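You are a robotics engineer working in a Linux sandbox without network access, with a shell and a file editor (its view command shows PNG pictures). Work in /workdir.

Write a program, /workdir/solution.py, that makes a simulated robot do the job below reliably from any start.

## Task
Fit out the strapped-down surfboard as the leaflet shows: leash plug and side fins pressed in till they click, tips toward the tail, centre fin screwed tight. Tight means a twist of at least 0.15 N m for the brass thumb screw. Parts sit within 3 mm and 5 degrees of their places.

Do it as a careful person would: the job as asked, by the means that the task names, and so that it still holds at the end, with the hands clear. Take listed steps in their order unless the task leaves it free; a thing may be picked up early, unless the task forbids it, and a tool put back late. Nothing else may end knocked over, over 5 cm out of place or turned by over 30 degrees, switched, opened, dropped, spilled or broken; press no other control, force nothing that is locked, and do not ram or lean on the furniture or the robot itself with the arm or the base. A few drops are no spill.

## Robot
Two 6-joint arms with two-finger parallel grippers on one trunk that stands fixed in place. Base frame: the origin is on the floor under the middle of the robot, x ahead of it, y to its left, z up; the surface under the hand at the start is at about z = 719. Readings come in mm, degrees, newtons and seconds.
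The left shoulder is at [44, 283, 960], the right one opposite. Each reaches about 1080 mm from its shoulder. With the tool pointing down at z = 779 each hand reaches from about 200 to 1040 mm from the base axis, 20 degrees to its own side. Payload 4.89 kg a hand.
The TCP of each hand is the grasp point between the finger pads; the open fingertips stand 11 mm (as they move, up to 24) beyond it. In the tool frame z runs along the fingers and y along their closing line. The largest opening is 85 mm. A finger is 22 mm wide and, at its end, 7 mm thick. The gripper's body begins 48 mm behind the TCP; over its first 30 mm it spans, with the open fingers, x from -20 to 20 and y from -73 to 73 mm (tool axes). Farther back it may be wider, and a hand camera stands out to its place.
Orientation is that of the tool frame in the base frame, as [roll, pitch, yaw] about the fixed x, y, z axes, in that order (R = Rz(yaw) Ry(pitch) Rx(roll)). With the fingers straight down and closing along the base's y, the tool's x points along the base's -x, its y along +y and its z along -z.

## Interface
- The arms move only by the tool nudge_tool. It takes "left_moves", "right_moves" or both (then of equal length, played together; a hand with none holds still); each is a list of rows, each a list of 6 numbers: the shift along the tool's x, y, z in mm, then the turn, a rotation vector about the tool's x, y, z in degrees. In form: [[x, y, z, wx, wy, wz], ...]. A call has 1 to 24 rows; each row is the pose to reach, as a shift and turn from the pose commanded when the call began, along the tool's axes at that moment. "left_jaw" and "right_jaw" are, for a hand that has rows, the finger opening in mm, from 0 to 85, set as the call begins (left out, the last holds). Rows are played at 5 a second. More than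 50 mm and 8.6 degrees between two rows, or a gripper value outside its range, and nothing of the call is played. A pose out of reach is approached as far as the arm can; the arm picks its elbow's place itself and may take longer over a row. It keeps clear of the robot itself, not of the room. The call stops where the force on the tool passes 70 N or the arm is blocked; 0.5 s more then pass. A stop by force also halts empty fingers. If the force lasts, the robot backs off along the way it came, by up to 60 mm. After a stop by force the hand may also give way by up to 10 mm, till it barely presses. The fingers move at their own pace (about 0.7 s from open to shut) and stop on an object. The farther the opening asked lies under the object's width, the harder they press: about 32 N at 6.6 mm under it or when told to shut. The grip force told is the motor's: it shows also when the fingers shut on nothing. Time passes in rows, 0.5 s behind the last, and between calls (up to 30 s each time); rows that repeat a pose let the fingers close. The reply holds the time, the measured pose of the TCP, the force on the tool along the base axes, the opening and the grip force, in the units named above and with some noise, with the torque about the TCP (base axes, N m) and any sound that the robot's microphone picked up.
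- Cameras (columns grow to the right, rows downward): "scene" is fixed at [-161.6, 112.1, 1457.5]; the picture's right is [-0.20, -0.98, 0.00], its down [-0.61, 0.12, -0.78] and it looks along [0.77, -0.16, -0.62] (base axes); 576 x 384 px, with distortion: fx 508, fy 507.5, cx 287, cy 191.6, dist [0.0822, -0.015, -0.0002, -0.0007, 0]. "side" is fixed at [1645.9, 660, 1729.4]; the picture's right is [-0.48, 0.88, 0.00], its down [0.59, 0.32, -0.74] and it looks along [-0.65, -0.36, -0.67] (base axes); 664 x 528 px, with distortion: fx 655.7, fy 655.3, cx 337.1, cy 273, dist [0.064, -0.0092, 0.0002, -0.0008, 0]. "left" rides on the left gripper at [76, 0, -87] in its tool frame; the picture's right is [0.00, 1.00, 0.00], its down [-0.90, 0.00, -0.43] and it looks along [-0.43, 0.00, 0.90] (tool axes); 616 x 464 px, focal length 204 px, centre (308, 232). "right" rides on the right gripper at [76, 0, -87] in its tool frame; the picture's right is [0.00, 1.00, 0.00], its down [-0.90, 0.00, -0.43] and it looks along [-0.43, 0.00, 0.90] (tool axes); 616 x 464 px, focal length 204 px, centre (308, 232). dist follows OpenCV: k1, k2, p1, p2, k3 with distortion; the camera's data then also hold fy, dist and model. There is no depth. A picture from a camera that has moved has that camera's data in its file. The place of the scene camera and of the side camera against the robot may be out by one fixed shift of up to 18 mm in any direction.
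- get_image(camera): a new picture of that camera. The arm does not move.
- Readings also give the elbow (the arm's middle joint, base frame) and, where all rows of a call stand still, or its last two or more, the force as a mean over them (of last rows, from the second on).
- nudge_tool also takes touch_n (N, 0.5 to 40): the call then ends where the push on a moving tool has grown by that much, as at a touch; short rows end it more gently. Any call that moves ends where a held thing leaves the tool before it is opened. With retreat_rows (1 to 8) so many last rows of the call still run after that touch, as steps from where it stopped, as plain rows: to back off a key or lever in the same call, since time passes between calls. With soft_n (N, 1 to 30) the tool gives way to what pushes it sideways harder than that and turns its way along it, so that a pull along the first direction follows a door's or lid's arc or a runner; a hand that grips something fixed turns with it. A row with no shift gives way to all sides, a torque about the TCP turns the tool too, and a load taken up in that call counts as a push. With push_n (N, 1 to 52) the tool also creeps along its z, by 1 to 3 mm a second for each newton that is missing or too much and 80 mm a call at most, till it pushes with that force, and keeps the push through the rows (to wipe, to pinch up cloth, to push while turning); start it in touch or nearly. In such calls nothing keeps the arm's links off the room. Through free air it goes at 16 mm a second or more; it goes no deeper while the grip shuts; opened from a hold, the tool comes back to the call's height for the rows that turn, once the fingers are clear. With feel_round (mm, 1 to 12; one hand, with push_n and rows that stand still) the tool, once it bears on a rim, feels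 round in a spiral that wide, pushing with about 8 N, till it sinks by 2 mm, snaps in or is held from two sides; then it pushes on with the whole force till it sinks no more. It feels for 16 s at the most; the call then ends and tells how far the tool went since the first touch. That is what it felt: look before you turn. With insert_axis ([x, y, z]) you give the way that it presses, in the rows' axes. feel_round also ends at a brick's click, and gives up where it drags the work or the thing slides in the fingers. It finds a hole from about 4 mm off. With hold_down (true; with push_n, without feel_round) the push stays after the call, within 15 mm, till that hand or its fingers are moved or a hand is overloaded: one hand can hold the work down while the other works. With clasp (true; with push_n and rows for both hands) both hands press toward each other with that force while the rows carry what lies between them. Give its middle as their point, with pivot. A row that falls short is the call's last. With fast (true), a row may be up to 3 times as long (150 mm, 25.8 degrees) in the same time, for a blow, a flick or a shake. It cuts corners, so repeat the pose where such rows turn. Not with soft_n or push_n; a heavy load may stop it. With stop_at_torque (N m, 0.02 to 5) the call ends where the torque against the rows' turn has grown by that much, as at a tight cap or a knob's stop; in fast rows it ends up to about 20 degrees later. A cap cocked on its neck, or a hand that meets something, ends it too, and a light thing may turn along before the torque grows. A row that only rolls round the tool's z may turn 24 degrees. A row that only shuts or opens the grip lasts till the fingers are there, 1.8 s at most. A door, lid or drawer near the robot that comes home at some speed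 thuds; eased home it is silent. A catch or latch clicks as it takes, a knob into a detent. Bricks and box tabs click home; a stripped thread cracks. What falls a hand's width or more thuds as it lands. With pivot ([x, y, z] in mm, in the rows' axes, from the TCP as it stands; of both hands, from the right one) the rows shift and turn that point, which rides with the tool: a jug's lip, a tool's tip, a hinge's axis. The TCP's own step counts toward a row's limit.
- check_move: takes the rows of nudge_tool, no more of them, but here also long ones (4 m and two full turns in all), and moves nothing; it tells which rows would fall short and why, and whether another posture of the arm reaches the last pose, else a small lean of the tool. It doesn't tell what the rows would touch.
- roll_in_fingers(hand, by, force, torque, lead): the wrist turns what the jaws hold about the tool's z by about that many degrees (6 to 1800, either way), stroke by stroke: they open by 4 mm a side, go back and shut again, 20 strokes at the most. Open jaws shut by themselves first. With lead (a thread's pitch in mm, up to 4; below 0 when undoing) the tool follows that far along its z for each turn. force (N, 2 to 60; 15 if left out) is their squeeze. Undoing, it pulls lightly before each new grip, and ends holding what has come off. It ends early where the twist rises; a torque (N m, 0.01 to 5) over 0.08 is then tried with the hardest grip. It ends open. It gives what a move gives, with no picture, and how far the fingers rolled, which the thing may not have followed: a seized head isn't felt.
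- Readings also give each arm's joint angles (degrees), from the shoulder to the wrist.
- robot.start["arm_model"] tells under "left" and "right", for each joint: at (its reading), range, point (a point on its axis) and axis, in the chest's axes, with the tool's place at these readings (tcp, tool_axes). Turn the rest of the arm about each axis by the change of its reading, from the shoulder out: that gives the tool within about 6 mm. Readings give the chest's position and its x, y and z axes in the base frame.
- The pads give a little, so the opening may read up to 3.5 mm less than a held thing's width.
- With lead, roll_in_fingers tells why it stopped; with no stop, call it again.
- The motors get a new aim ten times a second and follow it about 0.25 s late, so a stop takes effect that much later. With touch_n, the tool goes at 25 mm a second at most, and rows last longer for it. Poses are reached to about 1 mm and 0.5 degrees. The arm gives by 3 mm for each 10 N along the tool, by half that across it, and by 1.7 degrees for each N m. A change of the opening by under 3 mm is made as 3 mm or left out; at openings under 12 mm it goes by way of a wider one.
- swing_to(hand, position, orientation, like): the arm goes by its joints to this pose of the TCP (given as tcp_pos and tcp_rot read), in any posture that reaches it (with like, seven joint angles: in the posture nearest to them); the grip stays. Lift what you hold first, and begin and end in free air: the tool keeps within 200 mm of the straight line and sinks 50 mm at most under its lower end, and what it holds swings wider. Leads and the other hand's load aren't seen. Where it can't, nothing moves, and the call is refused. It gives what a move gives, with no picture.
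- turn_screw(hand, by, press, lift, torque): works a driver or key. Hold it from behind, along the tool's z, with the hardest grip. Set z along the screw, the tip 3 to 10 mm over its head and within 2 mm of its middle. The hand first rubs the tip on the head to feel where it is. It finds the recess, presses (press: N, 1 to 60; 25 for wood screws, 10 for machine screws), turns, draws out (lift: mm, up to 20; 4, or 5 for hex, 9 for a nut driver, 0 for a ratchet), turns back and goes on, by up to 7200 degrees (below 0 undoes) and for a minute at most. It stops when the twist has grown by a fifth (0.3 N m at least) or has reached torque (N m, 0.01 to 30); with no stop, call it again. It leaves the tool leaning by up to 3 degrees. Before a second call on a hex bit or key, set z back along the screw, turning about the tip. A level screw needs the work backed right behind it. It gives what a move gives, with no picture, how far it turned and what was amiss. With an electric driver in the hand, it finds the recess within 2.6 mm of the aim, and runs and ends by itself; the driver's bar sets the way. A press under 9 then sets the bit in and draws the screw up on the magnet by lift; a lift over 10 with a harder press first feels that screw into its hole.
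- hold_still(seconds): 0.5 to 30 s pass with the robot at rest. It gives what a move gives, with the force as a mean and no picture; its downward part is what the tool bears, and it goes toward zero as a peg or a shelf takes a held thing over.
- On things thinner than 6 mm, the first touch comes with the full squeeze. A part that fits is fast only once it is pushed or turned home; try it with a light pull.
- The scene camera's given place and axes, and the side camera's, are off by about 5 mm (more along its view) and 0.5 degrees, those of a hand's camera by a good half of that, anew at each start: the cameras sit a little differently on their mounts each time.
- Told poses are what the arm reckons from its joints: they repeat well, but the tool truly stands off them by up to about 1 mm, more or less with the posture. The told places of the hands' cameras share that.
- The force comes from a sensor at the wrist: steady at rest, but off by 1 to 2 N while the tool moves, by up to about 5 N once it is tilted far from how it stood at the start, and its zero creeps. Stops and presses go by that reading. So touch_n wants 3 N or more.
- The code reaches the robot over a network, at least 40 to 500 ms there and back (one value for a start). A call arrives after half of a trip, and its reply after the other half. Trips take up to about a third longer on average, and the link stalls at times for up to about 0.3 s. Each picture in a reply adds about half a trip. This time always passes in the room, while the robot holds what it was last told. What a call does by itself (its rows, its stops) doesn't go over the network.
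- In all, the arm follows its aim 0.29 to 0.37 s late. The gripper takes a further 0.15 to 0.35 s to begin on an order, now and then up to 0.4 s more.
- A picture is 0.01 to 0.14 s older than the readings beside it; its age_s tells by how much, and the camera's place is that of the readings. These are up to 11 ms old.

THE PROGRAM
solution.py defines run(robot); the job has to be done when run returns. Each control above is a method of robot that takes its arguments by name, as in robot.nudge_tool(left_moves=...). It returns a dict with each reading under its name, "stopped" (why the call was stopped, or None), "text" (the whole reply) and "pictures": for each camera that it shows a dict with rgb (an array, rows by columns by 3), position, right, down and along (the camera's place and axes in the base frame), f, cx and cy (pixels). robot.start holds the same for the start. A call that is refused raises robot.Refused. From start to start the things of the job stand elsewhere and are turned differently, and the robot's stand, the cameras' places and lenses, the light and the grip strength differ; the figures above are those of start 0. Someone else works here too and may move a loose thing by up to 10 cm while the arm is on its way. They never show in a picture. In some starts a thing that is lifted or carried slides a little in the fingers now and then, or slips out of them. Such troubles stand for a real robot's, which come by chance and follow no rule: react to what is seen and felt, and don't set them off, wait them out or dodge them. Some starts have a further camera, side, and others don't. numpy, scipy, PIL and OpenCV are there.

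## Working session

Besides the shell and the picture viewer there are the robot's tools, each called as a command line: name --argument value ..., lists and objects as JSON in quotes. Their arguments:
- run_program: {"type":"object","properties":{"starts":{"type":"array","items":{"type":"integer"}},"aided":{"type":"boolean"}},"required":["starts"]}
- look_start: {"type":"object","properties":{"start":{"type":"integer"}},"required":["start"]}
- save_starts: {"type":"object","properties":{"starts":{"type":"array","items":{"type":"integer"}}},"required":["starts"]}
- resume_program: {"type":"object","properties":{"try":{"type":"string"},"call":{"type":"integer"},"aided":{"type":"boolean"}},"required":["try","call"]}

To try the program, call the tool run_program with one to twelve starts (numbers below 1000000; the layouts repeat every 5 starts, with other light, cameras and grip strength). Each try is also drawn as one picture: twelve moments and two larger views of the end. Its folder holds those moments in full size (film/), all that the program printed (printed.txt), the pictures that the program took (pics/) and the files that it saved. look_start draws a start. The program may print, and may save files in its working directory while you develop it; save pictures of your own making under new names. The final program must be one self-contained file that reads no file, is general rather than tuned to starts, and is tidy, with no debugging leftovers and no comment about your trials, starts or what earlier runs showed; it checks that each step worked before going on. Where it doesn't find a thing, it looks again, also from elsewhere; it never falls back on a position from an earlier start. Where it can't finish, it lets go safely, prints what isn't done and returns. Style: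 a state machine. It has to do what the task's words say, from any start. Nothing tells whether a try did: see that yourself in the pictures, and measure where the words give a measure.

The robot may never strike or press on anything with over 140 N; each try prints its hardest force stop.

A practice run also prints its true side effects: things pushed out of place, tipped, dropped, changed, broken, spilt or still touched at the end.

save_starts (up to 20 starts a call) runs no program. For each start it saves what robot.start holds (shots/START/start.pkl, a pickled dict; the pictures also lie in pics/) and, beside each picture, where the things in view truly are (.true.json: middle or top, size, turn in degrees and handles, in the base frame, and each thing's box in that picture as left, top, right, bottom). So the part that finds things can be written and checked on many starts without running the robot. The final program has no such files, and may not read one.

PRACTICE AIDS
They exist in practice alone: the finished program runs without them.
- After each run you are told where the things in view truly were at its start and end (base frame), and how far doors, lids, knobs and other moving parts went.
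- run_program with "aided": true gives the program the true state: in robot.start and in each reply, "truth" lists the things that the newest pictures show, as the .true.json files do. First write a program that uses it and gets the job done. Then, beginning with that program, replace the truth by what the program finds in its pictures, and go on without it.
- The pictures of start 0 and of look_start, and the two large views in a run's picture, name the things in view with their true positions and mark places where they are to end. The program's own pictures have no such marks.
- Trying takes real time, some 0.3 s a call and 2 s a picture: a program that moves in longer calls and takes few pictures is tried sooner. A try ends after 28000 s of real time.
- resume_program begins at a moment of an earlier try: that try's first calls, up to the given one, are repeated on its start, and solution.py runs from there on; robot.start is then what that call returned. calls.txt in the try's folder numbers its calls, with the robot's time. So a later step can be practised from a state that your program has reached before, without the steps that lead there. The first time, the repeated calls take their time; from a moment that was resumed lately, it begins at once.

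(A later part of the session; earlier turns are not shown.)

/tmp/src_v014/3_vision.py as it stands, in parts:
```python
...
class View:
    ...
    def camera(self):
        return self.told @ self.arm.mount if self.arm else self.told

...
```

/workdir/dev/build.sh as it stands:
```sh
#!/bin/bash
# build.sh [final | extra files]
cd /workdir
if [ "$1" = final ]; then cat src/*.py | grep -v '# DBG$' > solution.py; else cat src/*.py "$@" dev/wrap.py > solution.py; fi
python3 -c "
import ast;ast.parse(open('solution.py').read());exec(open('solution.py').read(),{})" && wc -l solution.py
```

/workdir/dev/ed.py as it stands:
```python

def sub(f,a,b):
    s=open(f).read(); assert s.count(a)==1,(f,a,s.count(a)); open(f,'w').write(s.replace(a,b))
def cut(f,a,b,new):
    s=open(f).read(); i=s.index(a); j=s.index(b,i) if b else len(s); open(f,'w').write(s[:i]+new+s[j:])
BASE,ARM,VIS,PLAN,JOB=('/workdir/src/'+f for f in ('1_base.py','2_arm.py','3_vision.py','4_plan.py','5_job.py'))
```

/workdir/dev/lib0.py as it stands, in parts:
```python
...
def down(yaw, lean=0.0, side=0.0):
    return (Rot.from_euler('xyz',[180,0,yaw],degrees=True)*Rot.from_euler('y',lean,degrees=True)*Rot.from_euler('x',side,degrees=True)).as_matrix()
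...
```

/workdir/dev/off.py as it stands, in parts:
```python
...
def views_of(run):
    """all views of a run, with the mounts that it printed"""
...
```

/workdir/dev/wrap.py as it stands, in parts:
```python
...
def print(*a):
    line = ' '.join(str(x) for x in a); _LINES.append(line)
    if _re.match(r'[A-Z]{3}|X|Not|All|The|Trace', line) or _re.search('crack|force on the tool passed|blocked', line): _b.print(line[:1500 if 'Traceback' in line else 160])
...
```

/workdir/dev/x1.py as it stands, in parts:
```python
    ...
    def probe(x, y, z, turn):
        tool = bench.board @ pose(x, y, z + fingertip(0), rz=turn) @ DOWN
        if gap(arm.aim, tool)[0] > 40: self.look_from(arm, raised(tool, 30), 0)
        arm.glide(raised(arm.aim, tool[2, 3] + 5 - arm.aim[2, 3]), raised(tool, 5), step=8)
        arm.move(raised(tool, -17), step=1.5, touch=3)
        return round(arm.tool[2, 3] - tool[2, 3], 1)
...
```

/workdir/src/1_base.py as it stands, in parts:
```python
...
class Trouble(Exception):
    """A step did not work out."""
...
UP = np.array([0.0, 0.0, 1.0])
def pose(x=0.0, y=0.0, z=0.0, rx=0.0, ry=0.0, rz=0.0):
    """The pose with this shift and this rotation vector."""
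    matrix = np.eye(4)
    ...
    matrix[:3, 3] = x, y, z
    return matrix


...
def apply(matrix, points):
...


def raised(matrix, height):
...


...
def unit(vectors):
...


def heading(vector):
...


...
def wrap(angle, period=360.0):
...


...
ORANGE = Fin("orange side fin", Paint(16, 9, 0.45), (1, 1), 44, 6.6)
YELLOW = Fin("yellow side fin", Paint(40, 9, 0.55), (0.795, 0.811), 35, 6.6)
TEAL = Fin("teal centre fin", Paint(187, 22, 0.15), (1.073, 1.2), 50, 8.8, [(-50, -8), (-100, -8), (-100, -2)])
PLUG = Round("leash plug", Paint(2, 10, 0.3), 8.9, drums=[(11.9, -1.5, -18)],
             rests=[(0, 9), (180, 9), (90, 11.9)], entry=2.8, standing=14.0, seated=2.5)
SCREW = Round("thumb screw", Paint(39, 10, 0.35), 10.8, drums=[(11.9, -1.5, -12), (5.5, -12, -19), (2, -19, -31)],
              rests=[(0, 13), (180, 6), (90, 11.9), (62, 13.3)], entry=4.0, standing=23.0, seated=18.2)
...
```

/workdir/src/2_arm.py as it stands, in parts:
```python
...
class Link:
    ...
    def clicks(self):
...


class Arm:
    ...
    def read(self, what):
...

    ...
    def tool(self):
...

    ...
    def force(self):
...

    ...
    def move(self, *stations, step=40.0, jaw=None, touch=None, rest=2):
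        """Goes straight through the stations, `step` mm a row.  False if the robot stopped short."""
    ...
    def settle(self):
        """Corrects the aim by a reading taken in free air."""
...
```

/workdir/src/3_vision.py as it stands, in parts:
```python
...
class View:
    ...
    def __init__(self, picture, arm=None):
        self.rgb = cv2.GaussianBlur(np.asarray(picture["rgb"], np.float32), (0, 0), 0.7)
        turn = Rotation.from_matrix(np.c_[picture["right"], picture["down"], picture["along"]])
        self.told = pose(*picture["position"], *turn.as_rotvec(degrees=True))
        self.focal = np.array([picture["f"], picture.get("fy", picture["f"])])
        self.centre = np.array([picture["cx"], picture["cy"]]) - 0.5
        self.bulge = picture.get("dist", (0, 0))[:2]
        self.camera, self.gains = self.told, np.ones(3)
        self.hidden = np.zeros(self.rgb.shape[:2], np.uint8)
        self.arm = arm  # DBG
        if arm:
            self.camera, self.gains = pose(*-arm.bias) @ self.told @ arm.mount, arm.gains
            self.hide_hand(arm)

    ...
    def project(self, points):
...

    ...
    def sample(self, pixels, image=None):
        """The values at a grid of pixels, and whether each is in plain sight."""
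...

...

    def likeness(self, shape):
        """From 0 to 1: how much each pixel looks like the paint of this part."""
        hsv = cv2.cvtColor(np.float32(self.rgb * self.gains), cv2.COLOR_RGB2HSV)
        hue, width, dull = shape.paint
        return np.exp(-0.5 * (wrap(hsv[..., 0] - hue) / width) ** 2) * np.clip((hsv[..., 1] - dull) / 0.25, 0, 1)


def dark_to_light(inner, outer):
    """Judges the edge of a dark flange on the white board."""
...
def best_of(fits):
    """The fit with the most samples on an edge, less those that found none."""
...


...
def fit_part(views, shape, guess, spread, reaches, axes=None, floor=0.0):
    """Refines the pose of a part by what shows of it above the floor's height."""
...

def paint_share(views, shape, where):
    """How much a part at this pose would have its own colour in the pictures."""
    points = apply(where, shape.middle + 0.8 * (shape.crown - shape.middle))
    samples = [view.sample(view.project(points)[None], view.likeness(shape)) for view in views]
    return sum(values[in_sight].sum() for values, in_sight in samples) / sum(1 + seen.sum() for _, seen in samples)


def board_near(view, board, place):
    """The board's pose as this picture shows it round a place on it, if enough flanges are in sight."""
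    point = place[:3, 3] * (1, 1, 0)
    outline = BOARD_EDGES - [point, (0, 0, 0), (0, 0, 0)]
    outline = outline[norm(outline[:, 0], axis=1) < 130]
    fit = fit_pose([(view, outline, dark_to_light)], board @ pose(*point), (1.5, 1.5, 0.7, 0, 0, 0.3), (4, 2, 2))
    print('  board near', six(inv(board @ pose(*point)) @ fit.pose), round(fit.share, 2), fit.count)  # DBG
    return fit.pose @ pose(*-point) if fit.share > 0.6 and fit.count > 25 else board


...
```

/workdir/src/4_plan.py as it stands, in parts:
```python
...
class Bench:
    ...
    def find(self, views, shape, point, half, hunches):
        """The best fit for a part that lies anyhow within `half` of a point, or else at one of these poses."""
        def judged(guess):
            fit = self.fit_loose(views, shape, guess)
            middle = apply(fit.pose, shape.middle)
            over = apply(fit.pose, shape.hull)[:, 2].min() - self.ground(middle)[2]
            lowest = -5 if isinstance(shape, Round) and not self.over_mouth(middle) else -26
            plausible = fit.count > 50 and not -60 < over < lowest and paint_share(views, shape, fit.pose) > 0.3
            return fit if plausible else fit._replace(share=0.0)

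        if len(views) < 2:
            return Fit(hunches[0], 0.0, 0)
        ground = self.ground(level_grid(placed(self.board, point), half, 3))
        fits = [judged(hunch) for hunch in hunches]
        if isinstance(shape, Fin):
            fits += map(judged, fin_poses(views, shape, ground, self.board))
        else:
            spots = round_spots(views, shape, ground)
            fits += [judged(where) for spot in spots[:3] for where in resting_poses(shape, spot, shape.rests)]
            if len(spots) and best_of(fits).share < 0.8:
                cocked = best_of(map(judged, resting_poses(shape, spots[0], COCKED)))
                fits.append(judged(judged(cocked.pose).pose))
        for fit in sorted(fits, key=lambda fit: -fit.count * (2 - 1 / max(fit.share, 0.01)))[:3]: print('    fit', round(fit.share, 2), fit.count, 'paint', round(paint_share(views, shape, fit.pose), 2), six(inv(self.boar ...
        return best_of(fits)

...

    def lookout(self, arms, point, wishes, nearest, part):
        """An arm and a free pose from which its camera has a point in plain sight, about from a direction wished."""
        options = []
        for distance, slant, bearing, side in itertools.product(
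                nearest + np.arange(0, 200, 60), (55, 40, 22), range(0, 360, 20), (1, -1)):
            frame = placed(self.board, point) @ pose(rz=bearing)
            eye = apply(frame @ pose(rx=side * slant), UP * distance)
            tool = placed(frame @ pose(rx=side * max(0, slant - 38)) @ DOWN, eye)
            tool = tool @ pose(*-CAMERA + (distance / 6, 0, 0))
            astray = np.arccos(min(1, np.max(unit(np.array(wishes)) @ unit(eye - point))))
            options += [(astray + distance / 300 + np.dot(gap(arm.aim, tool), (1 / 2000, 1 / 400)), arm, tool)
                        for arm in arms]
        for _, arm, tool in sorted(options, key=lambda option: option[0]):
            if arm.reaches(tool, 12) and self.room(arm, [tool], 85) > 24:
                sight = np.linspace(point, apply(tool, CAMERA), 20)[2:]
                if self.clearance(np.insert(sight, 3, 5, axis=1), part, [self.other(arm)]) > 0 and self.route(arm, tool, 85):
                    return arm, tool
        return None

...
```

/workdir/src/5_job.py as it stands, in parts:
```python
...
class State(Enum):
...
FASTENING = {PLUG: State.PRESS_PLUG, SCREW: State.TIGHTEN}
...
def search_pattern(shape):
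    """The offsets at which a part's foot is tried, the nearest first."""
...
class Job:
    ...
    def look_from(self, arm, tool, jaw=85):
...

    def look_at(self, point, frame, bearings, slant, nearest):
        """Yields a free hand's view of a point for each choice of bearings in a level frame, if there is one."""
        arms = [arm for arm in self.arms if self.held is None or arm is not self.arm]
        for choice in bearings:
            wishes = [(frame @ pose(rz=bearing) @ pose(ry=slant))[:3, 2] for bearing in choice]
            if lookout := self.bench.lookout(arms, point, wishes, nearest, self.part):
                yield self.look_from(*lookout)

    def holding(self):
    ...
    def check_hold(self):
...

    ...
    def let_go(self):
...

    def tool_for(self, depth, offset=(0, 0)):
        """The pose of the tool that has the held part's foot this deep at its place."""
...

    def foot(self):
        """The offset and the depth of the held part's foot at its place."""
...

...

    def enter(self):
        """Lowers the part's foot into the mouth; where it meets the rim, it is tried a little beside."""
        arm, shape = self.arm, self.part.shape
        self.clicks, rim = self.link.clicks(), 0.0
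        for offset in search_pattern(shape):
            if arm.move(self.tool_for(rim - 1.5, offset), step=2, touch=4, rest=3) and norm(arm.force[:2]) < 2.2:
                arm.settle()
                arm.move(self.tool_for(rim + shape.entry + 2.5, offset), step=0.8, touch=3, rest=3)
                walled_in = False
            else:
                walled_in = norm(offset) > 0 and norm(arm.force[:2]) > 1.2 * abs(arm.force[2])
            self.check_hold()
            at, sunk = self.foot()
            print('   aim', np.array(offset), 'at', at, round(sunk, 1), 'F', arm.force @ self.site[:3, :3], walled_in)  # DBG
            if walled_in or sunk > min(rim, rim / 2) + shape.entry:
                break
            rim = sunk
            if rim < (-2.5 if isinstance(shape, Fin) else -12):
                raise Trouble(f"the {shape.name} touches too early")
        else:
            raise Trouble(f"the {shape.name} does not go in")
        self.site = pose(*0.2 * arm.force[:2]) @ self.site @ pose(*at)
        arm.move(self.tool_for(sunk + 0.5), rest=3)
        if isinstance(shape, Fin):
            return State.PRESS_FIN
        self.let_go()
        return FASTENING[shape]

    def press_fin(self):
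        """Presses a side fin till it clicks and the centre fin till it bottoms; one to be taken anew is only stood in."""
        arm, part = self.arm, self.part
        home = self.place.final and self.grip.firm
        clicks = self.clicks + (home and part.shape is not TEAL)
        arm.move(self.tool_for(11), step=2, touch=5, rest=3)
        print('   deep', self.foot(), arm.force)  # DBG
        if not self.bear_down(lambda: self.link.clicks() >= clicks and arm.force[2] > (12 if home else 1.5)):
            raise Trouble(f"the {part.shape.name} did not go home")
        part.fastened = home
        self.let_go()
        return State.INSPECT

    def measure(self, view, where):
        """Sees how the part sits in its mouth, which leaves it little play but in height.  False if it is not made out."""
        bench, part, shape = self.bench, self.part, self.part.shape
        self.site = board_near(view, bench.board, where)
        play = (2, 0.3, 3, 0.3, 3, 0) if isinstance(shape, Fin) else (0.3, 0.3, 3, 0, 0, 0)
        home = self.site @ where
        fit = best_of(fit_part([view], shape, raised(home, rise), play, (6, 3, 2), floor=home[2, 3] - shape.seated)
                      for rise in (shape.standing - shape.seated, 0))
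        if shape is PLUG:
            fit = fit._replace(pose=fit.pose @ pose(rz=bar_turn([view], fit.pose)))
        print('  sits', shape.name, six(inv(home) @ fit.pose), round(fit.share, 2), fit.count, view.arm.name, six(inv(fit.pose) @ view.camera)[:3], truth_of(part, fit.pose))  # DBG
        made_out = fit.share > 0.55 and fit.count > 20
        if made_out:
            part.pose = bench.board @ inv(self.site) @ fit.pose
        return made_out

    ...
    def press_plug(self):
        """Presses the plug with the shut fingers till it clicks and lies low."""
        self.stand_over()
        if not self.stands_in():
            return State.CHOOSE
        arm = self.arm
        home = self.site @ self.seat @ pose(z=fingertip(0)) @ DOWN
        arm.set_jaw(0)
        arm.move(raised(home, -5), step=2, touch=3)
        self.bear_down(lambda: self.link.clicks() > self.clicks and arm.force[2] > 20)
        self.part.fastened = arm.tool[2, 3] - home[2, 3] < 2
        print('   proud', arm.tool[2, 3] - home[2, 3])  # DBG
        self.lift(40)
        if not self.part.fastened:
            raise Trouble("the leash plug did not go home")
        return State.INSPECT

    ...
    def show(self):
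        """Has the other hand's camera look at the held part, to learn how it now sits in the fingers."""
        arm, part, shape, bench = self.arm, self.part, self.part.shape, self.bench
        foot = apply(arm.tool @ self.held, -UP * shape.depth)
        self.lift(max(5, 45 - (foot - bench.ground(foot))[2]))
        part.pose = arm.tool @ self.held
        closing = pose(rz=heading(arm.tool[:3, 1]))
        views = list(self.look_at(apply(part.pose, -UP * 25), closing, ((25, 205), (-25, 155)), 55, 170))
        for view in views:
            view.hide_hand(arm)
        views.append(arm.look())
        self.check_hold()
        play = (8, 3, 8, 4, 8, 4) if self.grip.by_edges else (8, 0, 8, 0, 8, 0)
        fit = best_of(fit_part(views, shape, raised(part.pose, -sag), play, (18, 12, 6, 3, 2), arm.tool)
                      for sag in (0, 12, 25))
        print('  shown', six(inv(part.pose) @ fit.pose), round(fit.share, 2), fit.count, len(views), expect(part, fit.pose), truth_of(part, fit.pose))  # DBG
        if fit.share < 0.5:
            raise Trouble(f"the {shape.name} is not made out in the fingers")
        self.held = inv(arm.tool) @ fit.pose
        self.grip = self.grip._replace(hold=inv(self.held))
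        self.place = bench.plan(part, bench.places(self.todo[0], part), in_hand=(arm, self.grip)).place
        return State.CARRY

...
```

```bash
cd /workdir && cat > /tmp/e.py <<'E'
exec(open('/workdir/dev/ed.py').read())
cut(JOB,"    def enter(self):","    def press_fin(",'''    def probe(self, offset, rim):
        """Moves the held part to an offset just over the rim and feels down.  False if walls keep it from that offset."""
        arm, shape = self.arm, self.part.shape
        if not arm.move(self.tool_for(rim - 1.5, offset), step=2, touch=4, rest=3) or norm(arm.force[:2]) > 2.2:
            return norm(offset) == 0 or norm(arm.force[:2]) < 1.2 * abs(arm.force[2])
        arm.settle()
        if not arm.move(self.tool_for(rim + shape.entry + 2, offset), step=0.8, touch=3, rest=3):
            if isinstance(shape, Round):
                arm.move(raised(arm.aim, -2.5), step=1, rest=3)    # a light push lets the chamfer guide it
        return True

    def enter(self):
        """Lowers the part's foot into the mouth; where it meets the rim, it is tried a little beside."""
        arm, shape = self.arm, self.part.shape
        self.clicks, rim = self.link.clicks(), 0.0
        for offset in search_pattern(shape):
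            walled_in = not self.probe(offset, rim)
            self.check_hold()
            at, sunk = self.foot()
            print('   aim', np.array(offset), 'at', at, round(sunk, 1), 'F', arm.force @ self.site[:3, :3], walled_in)  # DBG
            if walled_in or sunk > min(rim, rim / 2) + shape.entry:
                break
            rim = sunk
            if rim < (-2.5 if isinstance(shape, Fin) else -12):
                raise Trouble(f"the {shape.name} touches too early")
            arm.move(self.tool_for(rim - 1, offset), step=3, rest=0)
        else:
            raise Trouble(f"the {shape.name} does not go in")
        self.site = pose(*0.2 * arm.force[:2]) @ self.site @ pose(*at)
        arm.move(self.tool_for(sunk + 0.5), rest=3)
        if isinstance(shape, Fin):
            return State.PRESS_FIN
        self.let_go()
        return FASTENING[shape]

''')
sub(JOB,"arm.move(raised(home, -5), step=2, touch=3)","arm.move(raised(home, -5), step=1, touch=3)")
sub(JOB,"made_out = fit.share > 0.55 and fit.count > 20","made_out = fit.share > 0.55 and fit.count > 20 and paint_share([view], shape, fit.pose, shape.core) > 0.25")
sub(JOB,"round(fit.share, 2), fit.count, view.arm.name,","round(fit.share, 2), fit.count, 'paint', round(paint_share([view], shape, fit.pose, shape.core), 2), view.arm.name,")
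cut(VIS,"def paint_share(","def board_near(",'''def paint_share(views, shape, where, spots):
    """How much these spots of a part at this pose would have its own colour in the pictures."""
    samples = [view.sample(view.project(apply(where, spots))[None], view.likeness(shape)) for view in views]
    return sum(values[in_sight].sum() for values, in_sight in samples) / sum(1 + seen.sum() for _, seen in samples)


''')
sub(PLAN,"""            plausible = fit.count > 50 and not -60 < over < lowest and paint_share(views, shape, fit.pose) > 0.3
            return fit if plausible else fit._replace(share=0.0)
""","""            painted = paint_share(views, shape, fit.pose, 0.8 * shape.crown + 0.2 * shape.middle) > 0.3
            return fit if fit.count > 50 and painted and not -60 < over < lowest else fit._replace(share=0.0)
""")
sub(VIS,"""    def likeness(self, shape):
        \"\"\"From 0 to 1: how much each pixel looks like the paint of this part.\"\"\"
        hsv = cv2.cvtColor(np.float32(self.rgb * self.gains), cv2.COLOR_RGB2HSV)
        hue, width, dull = shape.paint
        return np.exp(-0.5 * (wrap(hsv[..., 0] - hue) / width) ** 2) * np.clip((hsv[..., 1] - dull) / 0.25, 0, 1)
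""","""    def likeness(self, shape):
        \"\"\"From 0 to 1: how much each pixel looks like the paint of this part.\"\"\"
        if shape not in self._likeness:
            hue, saturation, _ = cv2.split(cv2.cvtColor(np.float32(self.rgb * self.gains), cv2.COLOR_RGB2HSV))
            astray = wrap(hue - shape.paint.hue) / shape.paint.width
            self._likeness[shape] = np.exp(-0.5 * astray ** 2) * np.clip((saturation - shape.paint.dull) / 0.25, 0, 1)
        return self._likeness[shape]
""")
sub(VIS,"""        self.arm = arm  # DBG
""","""        self._likeness = {}
        self.arm = arm  # DBG
""")
E
python3 /tmp/e.py; cat > /tmp/b.py <<'E'
exec(open('/workdir/dev/off.py').read())
import re
S={}
for f in sorted(glob.glob('runs/0*/dbg.txt')):
    run=f.split('/')[1]; L=open(f).read().split('\n')
    if not any('sits' in l or 'inspect' in l for l in L): continue
    V,boards,log=views_of(run)
    k=0
    for n,v in V.items():
        if v.state in('inspect','press_plug','tighten') and v.truth:
            for shape,seat in ((PLUG,(0,0)),(SCREW,(-201.1,0)),(TEAL,(-113.1,0)),(ORANGE,(-300,135)),(YELLOW,(-150,110))):
                B=boards[v.name]
                for t in v.truth:
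                    c=apply(inv(B),t['centre'])
                    if shape.name in t['name'] and norm(c[:2]-seat)<(4 if isinstance(shape,Round) else 20) and t['tilt']<5:
                        z=c[2]+(9 if shape is PLUG else 15.3) if isinstance(shape,Round) else 0.5
                        w=B@pose(*seat,z); px=v.project(apply(w,shape.core).mean(0))
                        if norm(px-(308,190))<70: S.setdefault(shape.name,[]).append((round(float(paint_share([v],shape,w,shape.core)),2),run,v.state[:3]))
for k,v in S.items(): print(k,len(v),sorted(v)[:6])
E
python3 /tmp/b.py
```

```text
Traceback (most recent call last):
  File "/tmp/b.py", line 12, in <module>
    B=boards[v.name]
      ~~~~~~^^^^^^^^
KeyError: 'scene'
```

```bash
cd /workdir && sed -i "s/ and v.truth:/ and v.truth and v.name in boards:/" /tmp/b.py && python3 /tmp/b.py; sed -i "s/, 'paint', round(paint_share(views, shape, fit.pose), 2)//" src/4_plan.py
```

```text
leash plug 47 [(0.42, '026_start2', 'pre'), (0.48, '014_start28', 'pre'), (0.5, '024_start2', 'pre'), (0.51, '015_start20', 'pre'), (0.52, '011_start13', 'pre'), (0.54, '011_start3', 'pre')]
teal centre fin 10 [(0.54, '011_start13', 'ins'), (0.68, '011_start6', 'ins'), (0.78, '011_start3', 'ins'), (0.78, '011_start5', 'ins'), (0.8, '011_start12', 'ins'), (0.8, '011_start7', 'ins')]
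thumb screw 70 [(0.46, '011_start3', 'ins'), (0.51, '011_start11', 'ins'), (0.58, '011_start3', 'tig'), (0.58, '011_start6', 'ins'), (0.61, '015_start28', 'tig'), (0.65, '013_start28', 'tig')]
orange side fin 8 [(0.22, '011_start6', 'ins'), (0.24, '011_start11', 'ins'), (0.29, '011_start5', 'ins'), (0.3, '011_start9', 'ins'), (0.7, '011_start10', 'ins'), (0.84, '011_start3', 'ins')]
yellow side fin 8 [(0.09, '011_start6', 'ins'), (0.12, '011_start11', 'ins'), (0.13, '011_start12', 'ins'), (0.19, '011_start9', 'ins'), (0.2, '011_start5', 'ins'), (0.2, '013_start30', 'ins')]
```

```bash
cd /workdir && cat > /tmp/e.py <<'E'
exec(open('/workdir/dev/ed.py').read())
sub(JOB,"""        made_out = fit.share > 0.55 and fit.count > 20 and paint_share([view], shape, fit.pose, shape.core) > 0.25
""","""        made_out = fit.share > 0.55 and fit.count > 20 and paint_share([view], shape, fit.pose, shape.core) > 0.2
""")
sub(JOB,"""        for choice in bearings:
            wishes = [(frame @ pose(rz=bearing) @ pose(ry=slant))[:3, 2] for bearing in choice]
            if lookout := self.bench.lookout(arms, point, wishes, nearest, self.part):
                yield self.look_from(*lookout)
""","""        taken = []
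        for choice in bearings:
            wishes = [(frame @ pose(rz=bearing) @ pose(ry=slant))[:3, 2] for bearing in choice]
            if lookout := self.bench.lookout(arms, point, wishes, taken, nearest, self.part):
                view = self.look_from(*lookout)
                taken.append(unit(view.camera[:3, 3] - point))
                yield view
""")
sub(PLAN,"""    def lookout(self, arms, point, wishes, nearest, part):
        \"\"\"An arm and a free pose from which its camera has a point in plain sight, about from a direction wished.\"\"\"
""","""    def lookout(self, arms, point, wishes, taken, nearest, part):
        \"\"\"An arm and a free pose with a plain sight of a point, from near a direction wished and from none taken.\"\"\"
""")
sub(PLAN,"""                        for arm in arms]
""","""                        for arm in arms if all(other @ unit(eye - point) < 0.93 for other in taken)]
""")
sub(JOB,"""        closing = pose(rz=heading(arm.tool[:3, 1]))
        views = list(self.look_at(apply(part.pose, -UP * 25), closing, ((25, 205), (-25, 155)), 55, 170))
""","""        open_side = pose(rz=heading(arm.tool[:3, 1]) + 90 * (arm.opening > 15))
        views = list(self.look_at(apply(part.pose, -UP * 25), open_side, ((25, 205), (-25, 155)), 55, 170))
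""")
sub(JOB,"""        fit = best_of(fit_part(views, shape, raised(part.pose, -sag), play, (18, 12, 6, 3, 2), arm.tool)
                      for sag in (0, 12, 25))
""","""        sags, reaches = ((0, 12, 25), (18, 12, 6, 3, 2)) if isinstance(shape, Fin) else ((0, 4, 8), (6, 3, 2))
        fit = best_of(fit_part(views, shape, raised(part.pose, -sag), play, reaches, arm.tool) for sag in sags)
""")
E
python3 /tmp/e.py; cp -r src /tmp/src_v027; dev/build.sh
```

```text
1903 solution.py
```

run_program --starts '[32,33,34,35,36,37,38,39,40,41,42,43]' --aided true

```text
start 32: the program ran to its end; ended at 830 s after 252 calls; force stops 0; side effects: none; picture: runs/028_start32/film.png
truly, at the start (base frame, mm): teal centre fin middle [708.0, -456.0, 804.0], turned -99.0 degrees; orange side fin middle [653.0, -467.0, 793.0], turned -99.0 degrees; orange side fin middle [810.0, -492.0, 793.0], turned -99.0 degrees; yellow side fin middle [601.0, -457.0, 782.0], turned -99.0 degrees; yellow side fin middle [758.0, -481.0, 782.0], turned -99.0 degrees; brass thumb screw middle [621.0, -354.0, 746.0], turned -99.0 degrees; red leash plug middle [678.0, -368.0, 752.0], turned -101.0 degrees
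truly, at the end (base frame, mm): teal centre fin middle [848.0, -4.0, 875.0], turned -99.0 degrees; orange side fin middle [1007.0, 140.0, 865.0], turned -99.0 degrees; orange side fin middle [741.0, 182.0, 865.0], turned -99.0 degrees; yellow side fin middle [960.0, -2.0, 854.0], turned -99.0 degrees; yellow side fin middle [743.0, 32.0, 854.0], turned -99.0 degrees; brass thumb screw middle [861.0, 75.0, 818.0], turned -68.0 degrees; red leash plug middle [830.0, -124.0, 809.0], turned -99.0 degrees
All parts are fitted.
snaps 5 tight 1

start 33: the program ran to its end; ended at 1006 s after 322 calls; force stops 0; side effects: none; picture: runs/028_start33/film.png
truly, at the start (base frame, mm): teal centre fin middle [665.0, -516.0, 801.0], turned -104.0 degrees; orange side fin middle [608.0, -522.0, 790.0], turned -104.0 degrees; orange side fin middle [763.0, -560.0, 790.0], turned -104.0 degrees; yellow side fin middle [557.0, -507.0, 779.0], turned -104.0 degrees; yellow side fin middle [712.0, -545.0, 779.0], turned -104.0 degrees; brass thumb screw middle [586.0, -406.0, 743.0], turned -104.0 degrees; red leash plug middle [645.0, -427.0, 749.0], turned -110.0 degrees
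truly, at the end (base frame, mm): teal centre fin middle [844.0, -78.0, 872.0], turned -104.0 degrees; orange side fin middle [1015.0, 52.0, 862.0], turned -104.0 degrees; orange side fin middle [753.0, 117.0, 862.0], turned -104.0 degrees; yellow side fin middle [955.0, -85.0, 851.0], turned -104.0 degrees; yellow side fin middle [742.0, -32.0, 851.0], turned -104.0 degrees; brass thumb screw middle [863.0, 0.0, 815.0], turned -150.0 degrees; red leash plug middle [815.0, -196.0, 806.0], turned -103.0 degrees
CARRY: the part slipped out of the right hand
CARRY: the part slipped out of the right hand
All parts are fitted.
snaps 5 tight 1

start 34: the program ran to its end; ended at 1208 s after 363 calls; force stops 0; side effects: none; picture: runs/028_start34/film.png
truly, at the start (base frame, mm): teal centre fin middle [462.0, -69.0, 797.0], turned -121.0 degrees; orange side fin middle [406.0, -59.0, 786.0], turned -121.0 degrees; orange side fin middle [543.0, -140.0, 786.0], turned -121.0 degrees; yellow side fin middle [362.0, -30.0, 775.0], turned -121.0 degrees; yellow side fin middle [498.0, -111.0, 775.0], turned -121.0 degrees; brass thumb screw middle [419.0, 59.0, 739.0], turned -121.0 degrees; red leash plug middle [456.0, 25.0, 745.0], turned -123.0 degrees; leaflet middle [903.0, -42.0, 851.0], turned -106.0 degrees
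truly, at the end (base frame, mm): teal centre fin middle [462.0, -69.0, 797.0], turned -121.0 degrees; orange side fin middle [406.0, -59.0, 786.0], turned -121.0 degrees; orange side fin middle [543.0, -140.0, 786.0], turned -121.0 degrees; yellow side fin middle [362.0, -30.0, 775.0], turned -121.0 degrees; yellow side fin middle [498.0, -111.0, 775.0], turned -121.0 degrees; brass thumb screw middle [419.0, 59.0, 739.0], turned -121.0 degrees; red leash plug middle [690.0, 159.0, 727.0], turned -124.0 degrees; truck hanger middle [249.0, -749.0, 798.0], turned -121.0 degrees; leaflet middle [574.0, -884.0, 851.0], turned -121.0 degrees
CARRY: the part slipped out of the right hand
CHOOSE: no hand can bring the leash plug to its place
CHOOSE: no hand can bring the leash plug to its place
CHOOSE: no hand can bring the leash plug to its place
CHOOSE: no hand can bring the leash plug to its place
CHOOSE: no hand can bring the leash plug to its place
CHOOSE: no hand can bring the leash plug to its place
CHOOSE: no hand can bring the leash plug to its place
CHOOSE: no hand can bring the leash plug to its place
CHOOSE: no hand can bring the leash plug to its place
CHOOSE: no hand can bring the leash plug to its place
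Not done: leash plug, centre fin, thumb screw, far front fin, near front fin, far rear fin, near rear fin
snaps 0 tight 0

start 35: the program ran to its end; ended at 772 s after 231 calls; force stops 0; side effects: none; picture: runs/028_start35/film.png
truly, at the start (base frame, mm): teal centre fin middle [439.0, -121.0, 798.0], turned -129.0 degrees; orange side fin middle [386.0, -103.0, 787.0], turned -129.0 degrees; orange side fin middle [510.0, -203.0, 787.0], turned -129.0 degrees; yellow side fin middle [346.0, -68.0, 776.0], turned -129.0 degrees; yellow side fin middle [470.0, -168.0, 776.0], turned -129.0 degrees; brass thumb screw middle [415.0, 11.0, 741.0], turned -129.0 degrees; red leash plug middle [465.0, -30.0, 746.0], turned -133.0 degrees; leaflet middle [791.0, -195.0, 852.0], turned -130.0 degrees
truly, at the end (base frame, mm): teal centre fin middle [787.0, 201.0, 869.0], turned -129.0 degrees; orange side fin middle [997.0, 246.0, 859.0], turned -129.0 degrees; orange side fin middle [786.0, 415.0, 859.0], turned -129.0 degrees; yellow side fin middle [885.0, 147.0, 848.0], turned -129.0 degrees; yellow side fin middle [713.0, 285.0, 848.0], turned -129.0 degrees; brass thumb screw middle [837.0, 262.0, 813.0], turned -113.0 degrees; red leash plug middle [710.0, 106.0, 803.0], turned -130.0 degrees
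All parts are fitted.
snaps 5 tight 1

start 36: the program ran to its end; ended at 716 s after 231 calls; force stops 0; side effects: none; picture: runs/028_start36/film.png
truly, at the start (base frame, mm): teal centre fin middle [485.0, -61.0, 794.0], turned -122.0 degrees; orange side fin middle [429.0, -50.0, 783.0], turned -122.0 degrees; orange side fin middle [564.0, -134.0, 783.0], turned -122.0 degrees; yellow side fin middle [386.0, -20.0, 773.0], turned -122.0 degrees; yellow side fin middle [521.0, -104.0, 773.0], turned -122.0 degrees; brass thumb screw middle [444.0, 67.0, 737.0], turned -122.0 degrees; red leash plug middle [494.0, 32.0, 743.0], turned -117.0 degrees; leaflet middle [876.0, -130.0, 848.0], turned -108.0 degrees
truly, at the end (base frame, mm): teal centre fin middle [790.0, 300.0, 866.0], turned -122.0 degrees; orange side fin middle [994.0, 370.0, 855.0], turned -122.0 degrees; orange side fin middle [765.0, 513.0, 855.0], turned -122.0 degrees; yellow side fin middle [894.0, 258.0, 845.0], turned -122.0 degrees; yellow side fin middle [708.0, 374.0, 845.0], turned -122.0 degrees; brass thumb screw middle [833.0, 367.0, 809.0], turned -109.0 degrees; red leash plug middle [727.0, 196.0, 800.0], turned 59.0 degrees; truck hanger middle [258.0, -737.0, 795.0], turned -122.0 degrees; leaflet middle [580.0, -878.0, 848.0], turned -122.0 degrees
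All parts are fitted.
snaps 5 tight 1

start 37: the program ran to its end; ended at 874 s after 270 calls; force stops 0; side effects: none; picture: runs/028_start37/film.png
truly, at the start (base frame, mm): teal centre fin middle [708.0, -456.0, 804.0], turned -99.0 degrees; orange side fin middle [653.0, -467.0, 793.0], turned -99.0 degrees; orange side fin middle [810.0, -492.0, 793.0], turned -99.0 degrees; yellow side fin middle [601.0, -457.0, 782.0], turned -99.0 degrees; yellow side fin middle [758.0, -481.0, 782.0], turned -99.0 degrees; brass thumb screw middle [621.0, -354.0, 746.0], turned -99.0 degrees; red leash plug middle [678.0, -368.0, 752.0], turned -101.0 degrees
truly, at the end (base frame, mm): teal centre fin middle [848.0, -4.0, 875.0], turned -99.0 degrees; orange side fin middle [1007.0, 140.0, 865.0], turned -99.0 degrees; orange side fin middle [741.0, 182.0, 865.0], turned -99.0 degrees; yellow side fin middle [960.0, -2.0, 854.0], turned -99.0 degrees; yellow side fin middle [743.0, 32.0, 854.0], turned -99.0 degrees; brass thumb screw middle [861.0, 75.0, 818.0], turned -98.0 degrees; red leash plug middle [830.0, -124.0, 809.0], turned -99.0 degrees
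All parts are fitted.
snaps 5 tight 1

start 38: the program ran to its end; ended at 841 s after 249 calls; force stops 0; side effects: none; picture: runs/028_start38/film.png
truly, at the start (base frame, mm): teal centre fin middle [665.0, -516.0, 801.0], turned -104.0 degrees; orange side fin middle [608.0, -522.0, 790.0], turned -104.0 degrees; orange side fin middle [763.0, -560.0, 790.0], turned -104.0 degrees; yellow side fin middle [557.0, -507.0, 779.0], turned -104.0 degrees; yellow side fin middle [712.0, -545.0, 779.0], turned -104.0 degrees; brass thumb screw middle [586.0, -406.0, 743.0], turned -104.0 degrees; red leash plug middle [645.0, -427.0, 749.0], turned -110.0 degrees
truly, at the end (base frame, mm): teal centre fin middle [844.0, -78.0, 872.0], turned -104.0 degrees; orange side fin middle [1015.0, 52.0, 862.0], turned -104.0 degrees; orange side fin middle [753.0, 117.0, 862.0], turned -104.0 degrees; yellow side fin middle [955.0, -85.0, 851.0], turned -104.0 degrees; yellow side fin middle [742.0, -32.0, 851.0], turned -104.0 degrees; brass thumb screw middle [863.0, 0.0, 815.0], turned -69.0 degrees; red leash plug middle [815.0, -196.0, 806.0], turned -104.0 degrees
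All parts are fitted.
snaps 5 tight 1

start 39: the program ran to its end; ended at 791 s after 224 calls; force stops 0; side effects: none; picture: runs/028_start39/film.png
truly, at the start (base frame, mm): teal centre fin middle [462.0, -69.0, 797.0], turned -121.0 degrees; orange side fin middle [406.0, -59.0, 786.0], turned -121.0 degrees; orange side fin middle [543.0, -140.0, 786.0], turned -121.0 degrees; yellow side fin middle [362.0, -30.0, 775.0], turned -121.0 degrees; yellow side fin middle [498.0, -111.0, 775.0], turned -121.0 degrees; brass thumb screw middle [419.0, 59.0, 739.0], turned -121.0 degrees; red leash plug middle [456.0, 25.0, 745.0], turned -123.0 degrees; leaflet middle [903.0, -42.0, 851.0], turned -106.0 degrees
truly, at the end (base frame, mm): teal centre fin middle [760.0, 298.0, 868.0], turned -121.0 degrees; orange side fin middle [961.0, 373.0, 858.0], turned -121.0 degrees; orange side fin middle [729.0, 511.0, 858.0], turned -121.0 degrees; yellow side fin middle [864.0, 259.0, 847.0], turned -121.0 degrees; yellow side fin middle [675.0, 371.0, 847.0], turned -121.0 degrees; brass thumb screw middle [801.0, 367.0, 811.0], turned -106.0 degrees; red leash plug middle [698.0, 194.0, 802.0], turned -121.0 degrees; truck hanger middle [249.0, -749.0, 798.0], turned -121.0 degrees; leaflet middle [574.0, -884.0, 851.0], turned -121.0 degrees
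All parts are fitted.
snaps 5 tight 1

start 40: the program ran to its end; ended at 965 s after 313 calls; force stops 1, the hardest at 70 N; side effects: none; picture: runs/028_start40/film.png
truly, at the start (base frame, mm): teal centre fin middle [439.0, -121.0, 798.0], turned -129.0 degrees; orange side fin middle [386.0, -103.0, 787.0], turned -129.0 degrees; orange side fin middle [510.0, -203.0, 787.0], turned -129.0 degrees; yellow side fin middle [346.0, -68.0, 776.0], turned -129.0 degrees; yellow side fin middle [470.0, -168.0, 776.0], turned -129.0 degrees; brass thumb screw middle [415.0, 11.0, 741.0], turned -129.0 degrees; red leash plug middle [465.0, -30.0, 746.0], turned -133.0 degrees; leaflet middle [791.0, -195.0, 852.0], turned -130.0 degrees
truly, at the end (base frame, mm): teal centre fin middle [787.0, 200.0, 869.0], turned -129.0 degrees; orange side fin middle [997.0, 246.0, 859.0], turned -129.0 degrees; orange side fin middle [786.0, 415.0, 859.0], turned -129.0 degrees; yellow side fin middle [885.0, 147.0, 848.0], turned -129.0 degrees; yellow side fin middle [713.0, 285.0, 848.0], turned -129.0 degrees; brass thumb screw middle [837.0, 262.0, 813.0], turned -91.0 degrees; red leash plug middle [710.0, 106.0, 803.0], turned -129.0 degrees
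      #72 nudge_tool ['heard: snap', 'stopped in row 3 (right hand): the force on the tool passed its limit at 70 N (the readings are from after the stop); the 
CARRY: the part slipped out of the left hand
All parts are fitted.
snaps 5 tight 1

start 41: the program ran to its end; ended at 1312 s after 366 calls; force stops 0; side effects: none; picture: runs/028_start41/film.png
truly, at the start (base frame, mm): teal centre fin middle [485.0, -61.0, 794.0], turned -122.0 degrees; orange side fin middle [429.0, -50.0, 783.0], turned -122.0 degrees; orange side fin middle [564.0, -134.0, 783.0], turned -122.0 degrees; yellow side fin middle [386.0, -20.0, 773.0], turned -122.0 degrees; yellow side fin middle [521.0, -104.0, 773.0], turned -122.0 degrees; brass thumb screw middle [444.0, 67.0, 737.0], turned -122.0 degrees; red leash plug middle [494.0, 32.0, 743.0], turned -117.0 degrees; leaflet middle [876.0, -130.0, 848.0], turned -108.0 degrees
truly, at the end (base frame, mm): teal centre fin middle [791.0, 300.0, 866.0], turned -122.0 degrees; orange side fin middle [994.0, 370.0, 855.0], turned -122.0 degrees; orange side fin middle [864.0, 395.0, 816.0], turned -120.0 degrees; yellow side fin middle [386.0, -20.0, 773.0], turned -122.0 degrees; yellow side fin middle [521.0, -104.0, 773.0], turned -122.0 degrees; brass thumb screw middle [833.0, 367.0, 809.0], turned -103.0 degrees; red leash plug middle [727.0, 196.0, 800.0], turned 58.0 degrees; truck hanger middle [258.0, -737.0, 795.0], turned -122.0 degrees; leaflet middle [580.0, -878.0, 848.0], turned -122.0 degrees
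CARRY: the part slipped out of the left hand
CHOOSE: no hand can bring the orange side fin to its place
CHOOSE: no hand can bring the orange side fin to its place
CHOOSE: no hand can bring the orange side fin to its place
CHOOSE: no hand can bring the orange side fin to its place
CHOOSE: no hand can bring the orange side fin to its place
CHOOSE: no hand can bring the orange side fin to its place
CHOOSE: no hand can bring the orange side fin to its place
CHOOSE: no hand can bring the orange side fin to its place
CHOOSE: no hand can bring the orange side fin to its place
CHOOSE: no hand can bring the orange side fin to its place
Not done: near front fin, far rear fin, near rear fin
snaps 2 tight 1

start 42: the program ran to its end; ended at 1567 s after 470 calls; force stops 0; side effects: none; picture: runs/028_start42/film.png
truly, at the start (base frame, mm): teal centre fin middle [708.0, -456.0, 804.0], turned -99.0 degrees; orange side fin middle [653.0, -467.0, 793.0], turned -99.0 degrees; orange side fin middle [810.0, -492.0, 793.0], turned -99.0 degrees; yellow side fin middle [601.0, -457.0, 782.0], turned -99.0 degrees; yellow side fin middle [758.0, -481.0, 782.0], turned -99.0 degrees; brass thumb screw middle [621.0, -354.0, 746.0], turned -99.0 degrees; red leash plug middle [678.0, -368.0, 752.0], turned -101.0 degrees
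truly, at the end (base frame, mm): teal centre fin middle [848.0, -3.0, 875.0], turned -99.0 degrees; orange side fin middle [637.0, -454.0, 746.0], turned -59.0 degrees; orange side fin middle [810.0, -492.0, 793.0], turned -99.0 degrees; yellow side fin middle [600.0, -456.0, 782.0], turned -99.0 degrees; yellow side fin middle [758.0, -481.0, 782.0], turned -99.0 degrees; brass thumb screw middle [861.0, 75.0, 818.0], turned 20.0 degrees; red leash plug middle [830.0, -124.0, 809.0], turned -99.0 degrees
CARRY: the part slipped out of the right hand
CARRY: the part slipped out of the right hand
CARRY: the part slipped out of the right hand
CHOOSE: no hand can bring the orange side fin to its place
CHOOSE: no hand can bring the orange side fin to its place
CHOOSE: no hand can bring the orange side fin to its place
CHOOSE: no hand can bring the orange side fin to its place
CHOOSE: no hand can bring the orange side fin to its place
CHOOSE: no hand can bring the orange side fin to its place
CHOOSE: no hand can bring the orange side fin to its place
CHOOSE: no hand can bring the orange side fin to its place
CHOOSE: no hand can bring the orange side fin to its place
CHOOSE: no hand can bring the orange side fin to its place
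Not done: far front fin, near front fin, far rear fin, near rear fin
snaps 1 tight 1

start 43: the program ran to its end; ended at 399 s after 169 calls; force stops 1, the hardest at 94 N; side effects: fin centre is still touched; picture: runs/028_start43/film.png
truly, at the start (base frame, mm): teal centre fin middle [665.0, -516.0, 801.0], turned -104.0 degrees; orange side fin middle [608.0, -522.0, 790.0], turned -104.0 degrees; orange side fin middle [763.0, -560.0, 790.0], turned -104.0 degrees; yellow side fin middle [557.0, -507.0, 779.0], turned -104.0 degrees; yellow side fin middle [712.0, -545.0, 779.0], turned -104.0 degrees; brass thumb screw middle [586.0, -406.0, 743.0], turned -104.0 degrees; red leash plug middle [645.0, -427.0, 749.0], turned -110.0 degrees
truly, at the end (base frame, mm): teal centre fin middle [438.0, -588.0, 1019.0], turned -44.0 degrees; orange side fin middle [608.0, -522.0, 790.0], turned -104.0 degrees; orange side fin middle [763.0, -560.0, 790.0], turned -104.0 degrees; yellow side fin middle [557.0, -507.0, 779.0], turned -104.0 degrees; yellow side fin middle [712.0, -545.0, 779.0], turned -104.0 degrees; brass thumb screw middle [586.0, -406.0, 743.0], turned -104.0 degrees; red leash plug middle [815.0, -196.0, 806.0], turned -105.0 degrees
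ENTER: the teal centre fin touches too early
CARRY: the right arm stopped: stopped in row 3 (right hand): the force on the tool changed by as much as was asked; the commanded pose now lies on the row's lin
SHOW: the teal centre fin is not made out in the fingers
SHOW: the teal centre fin is not made out in the fingers
SHOW: the teal centre fin is not made out in the fingers
SHOW: the teal centre fin is not made out in the fingers
SHOW: the teal centre fin is not made out in the fingers
SHOW: the teal centre fin is not made out in the fingers
SHOW: the teal centre fin is not made out in the fingers
SHOW: the teal centre fin is not made out in the fingers
SHOW: the teal centre fin is not made out in the fingers
      #167 nudge_tool ['stopped in row 15 (right hand): the force on the tool passed its limit at 94 N (the readings are from after the stop); the commanded pos
GIVE_UP: the right arm stopped: stopped in row 15 (right hand): the force on the tool passed its limit at 94 N (the readings are from after the stop); the comma
Not done: centre fin, thumb screw, far front fin, near front fin, far rear fin, near rear fin
snaps 1 tight 0
```

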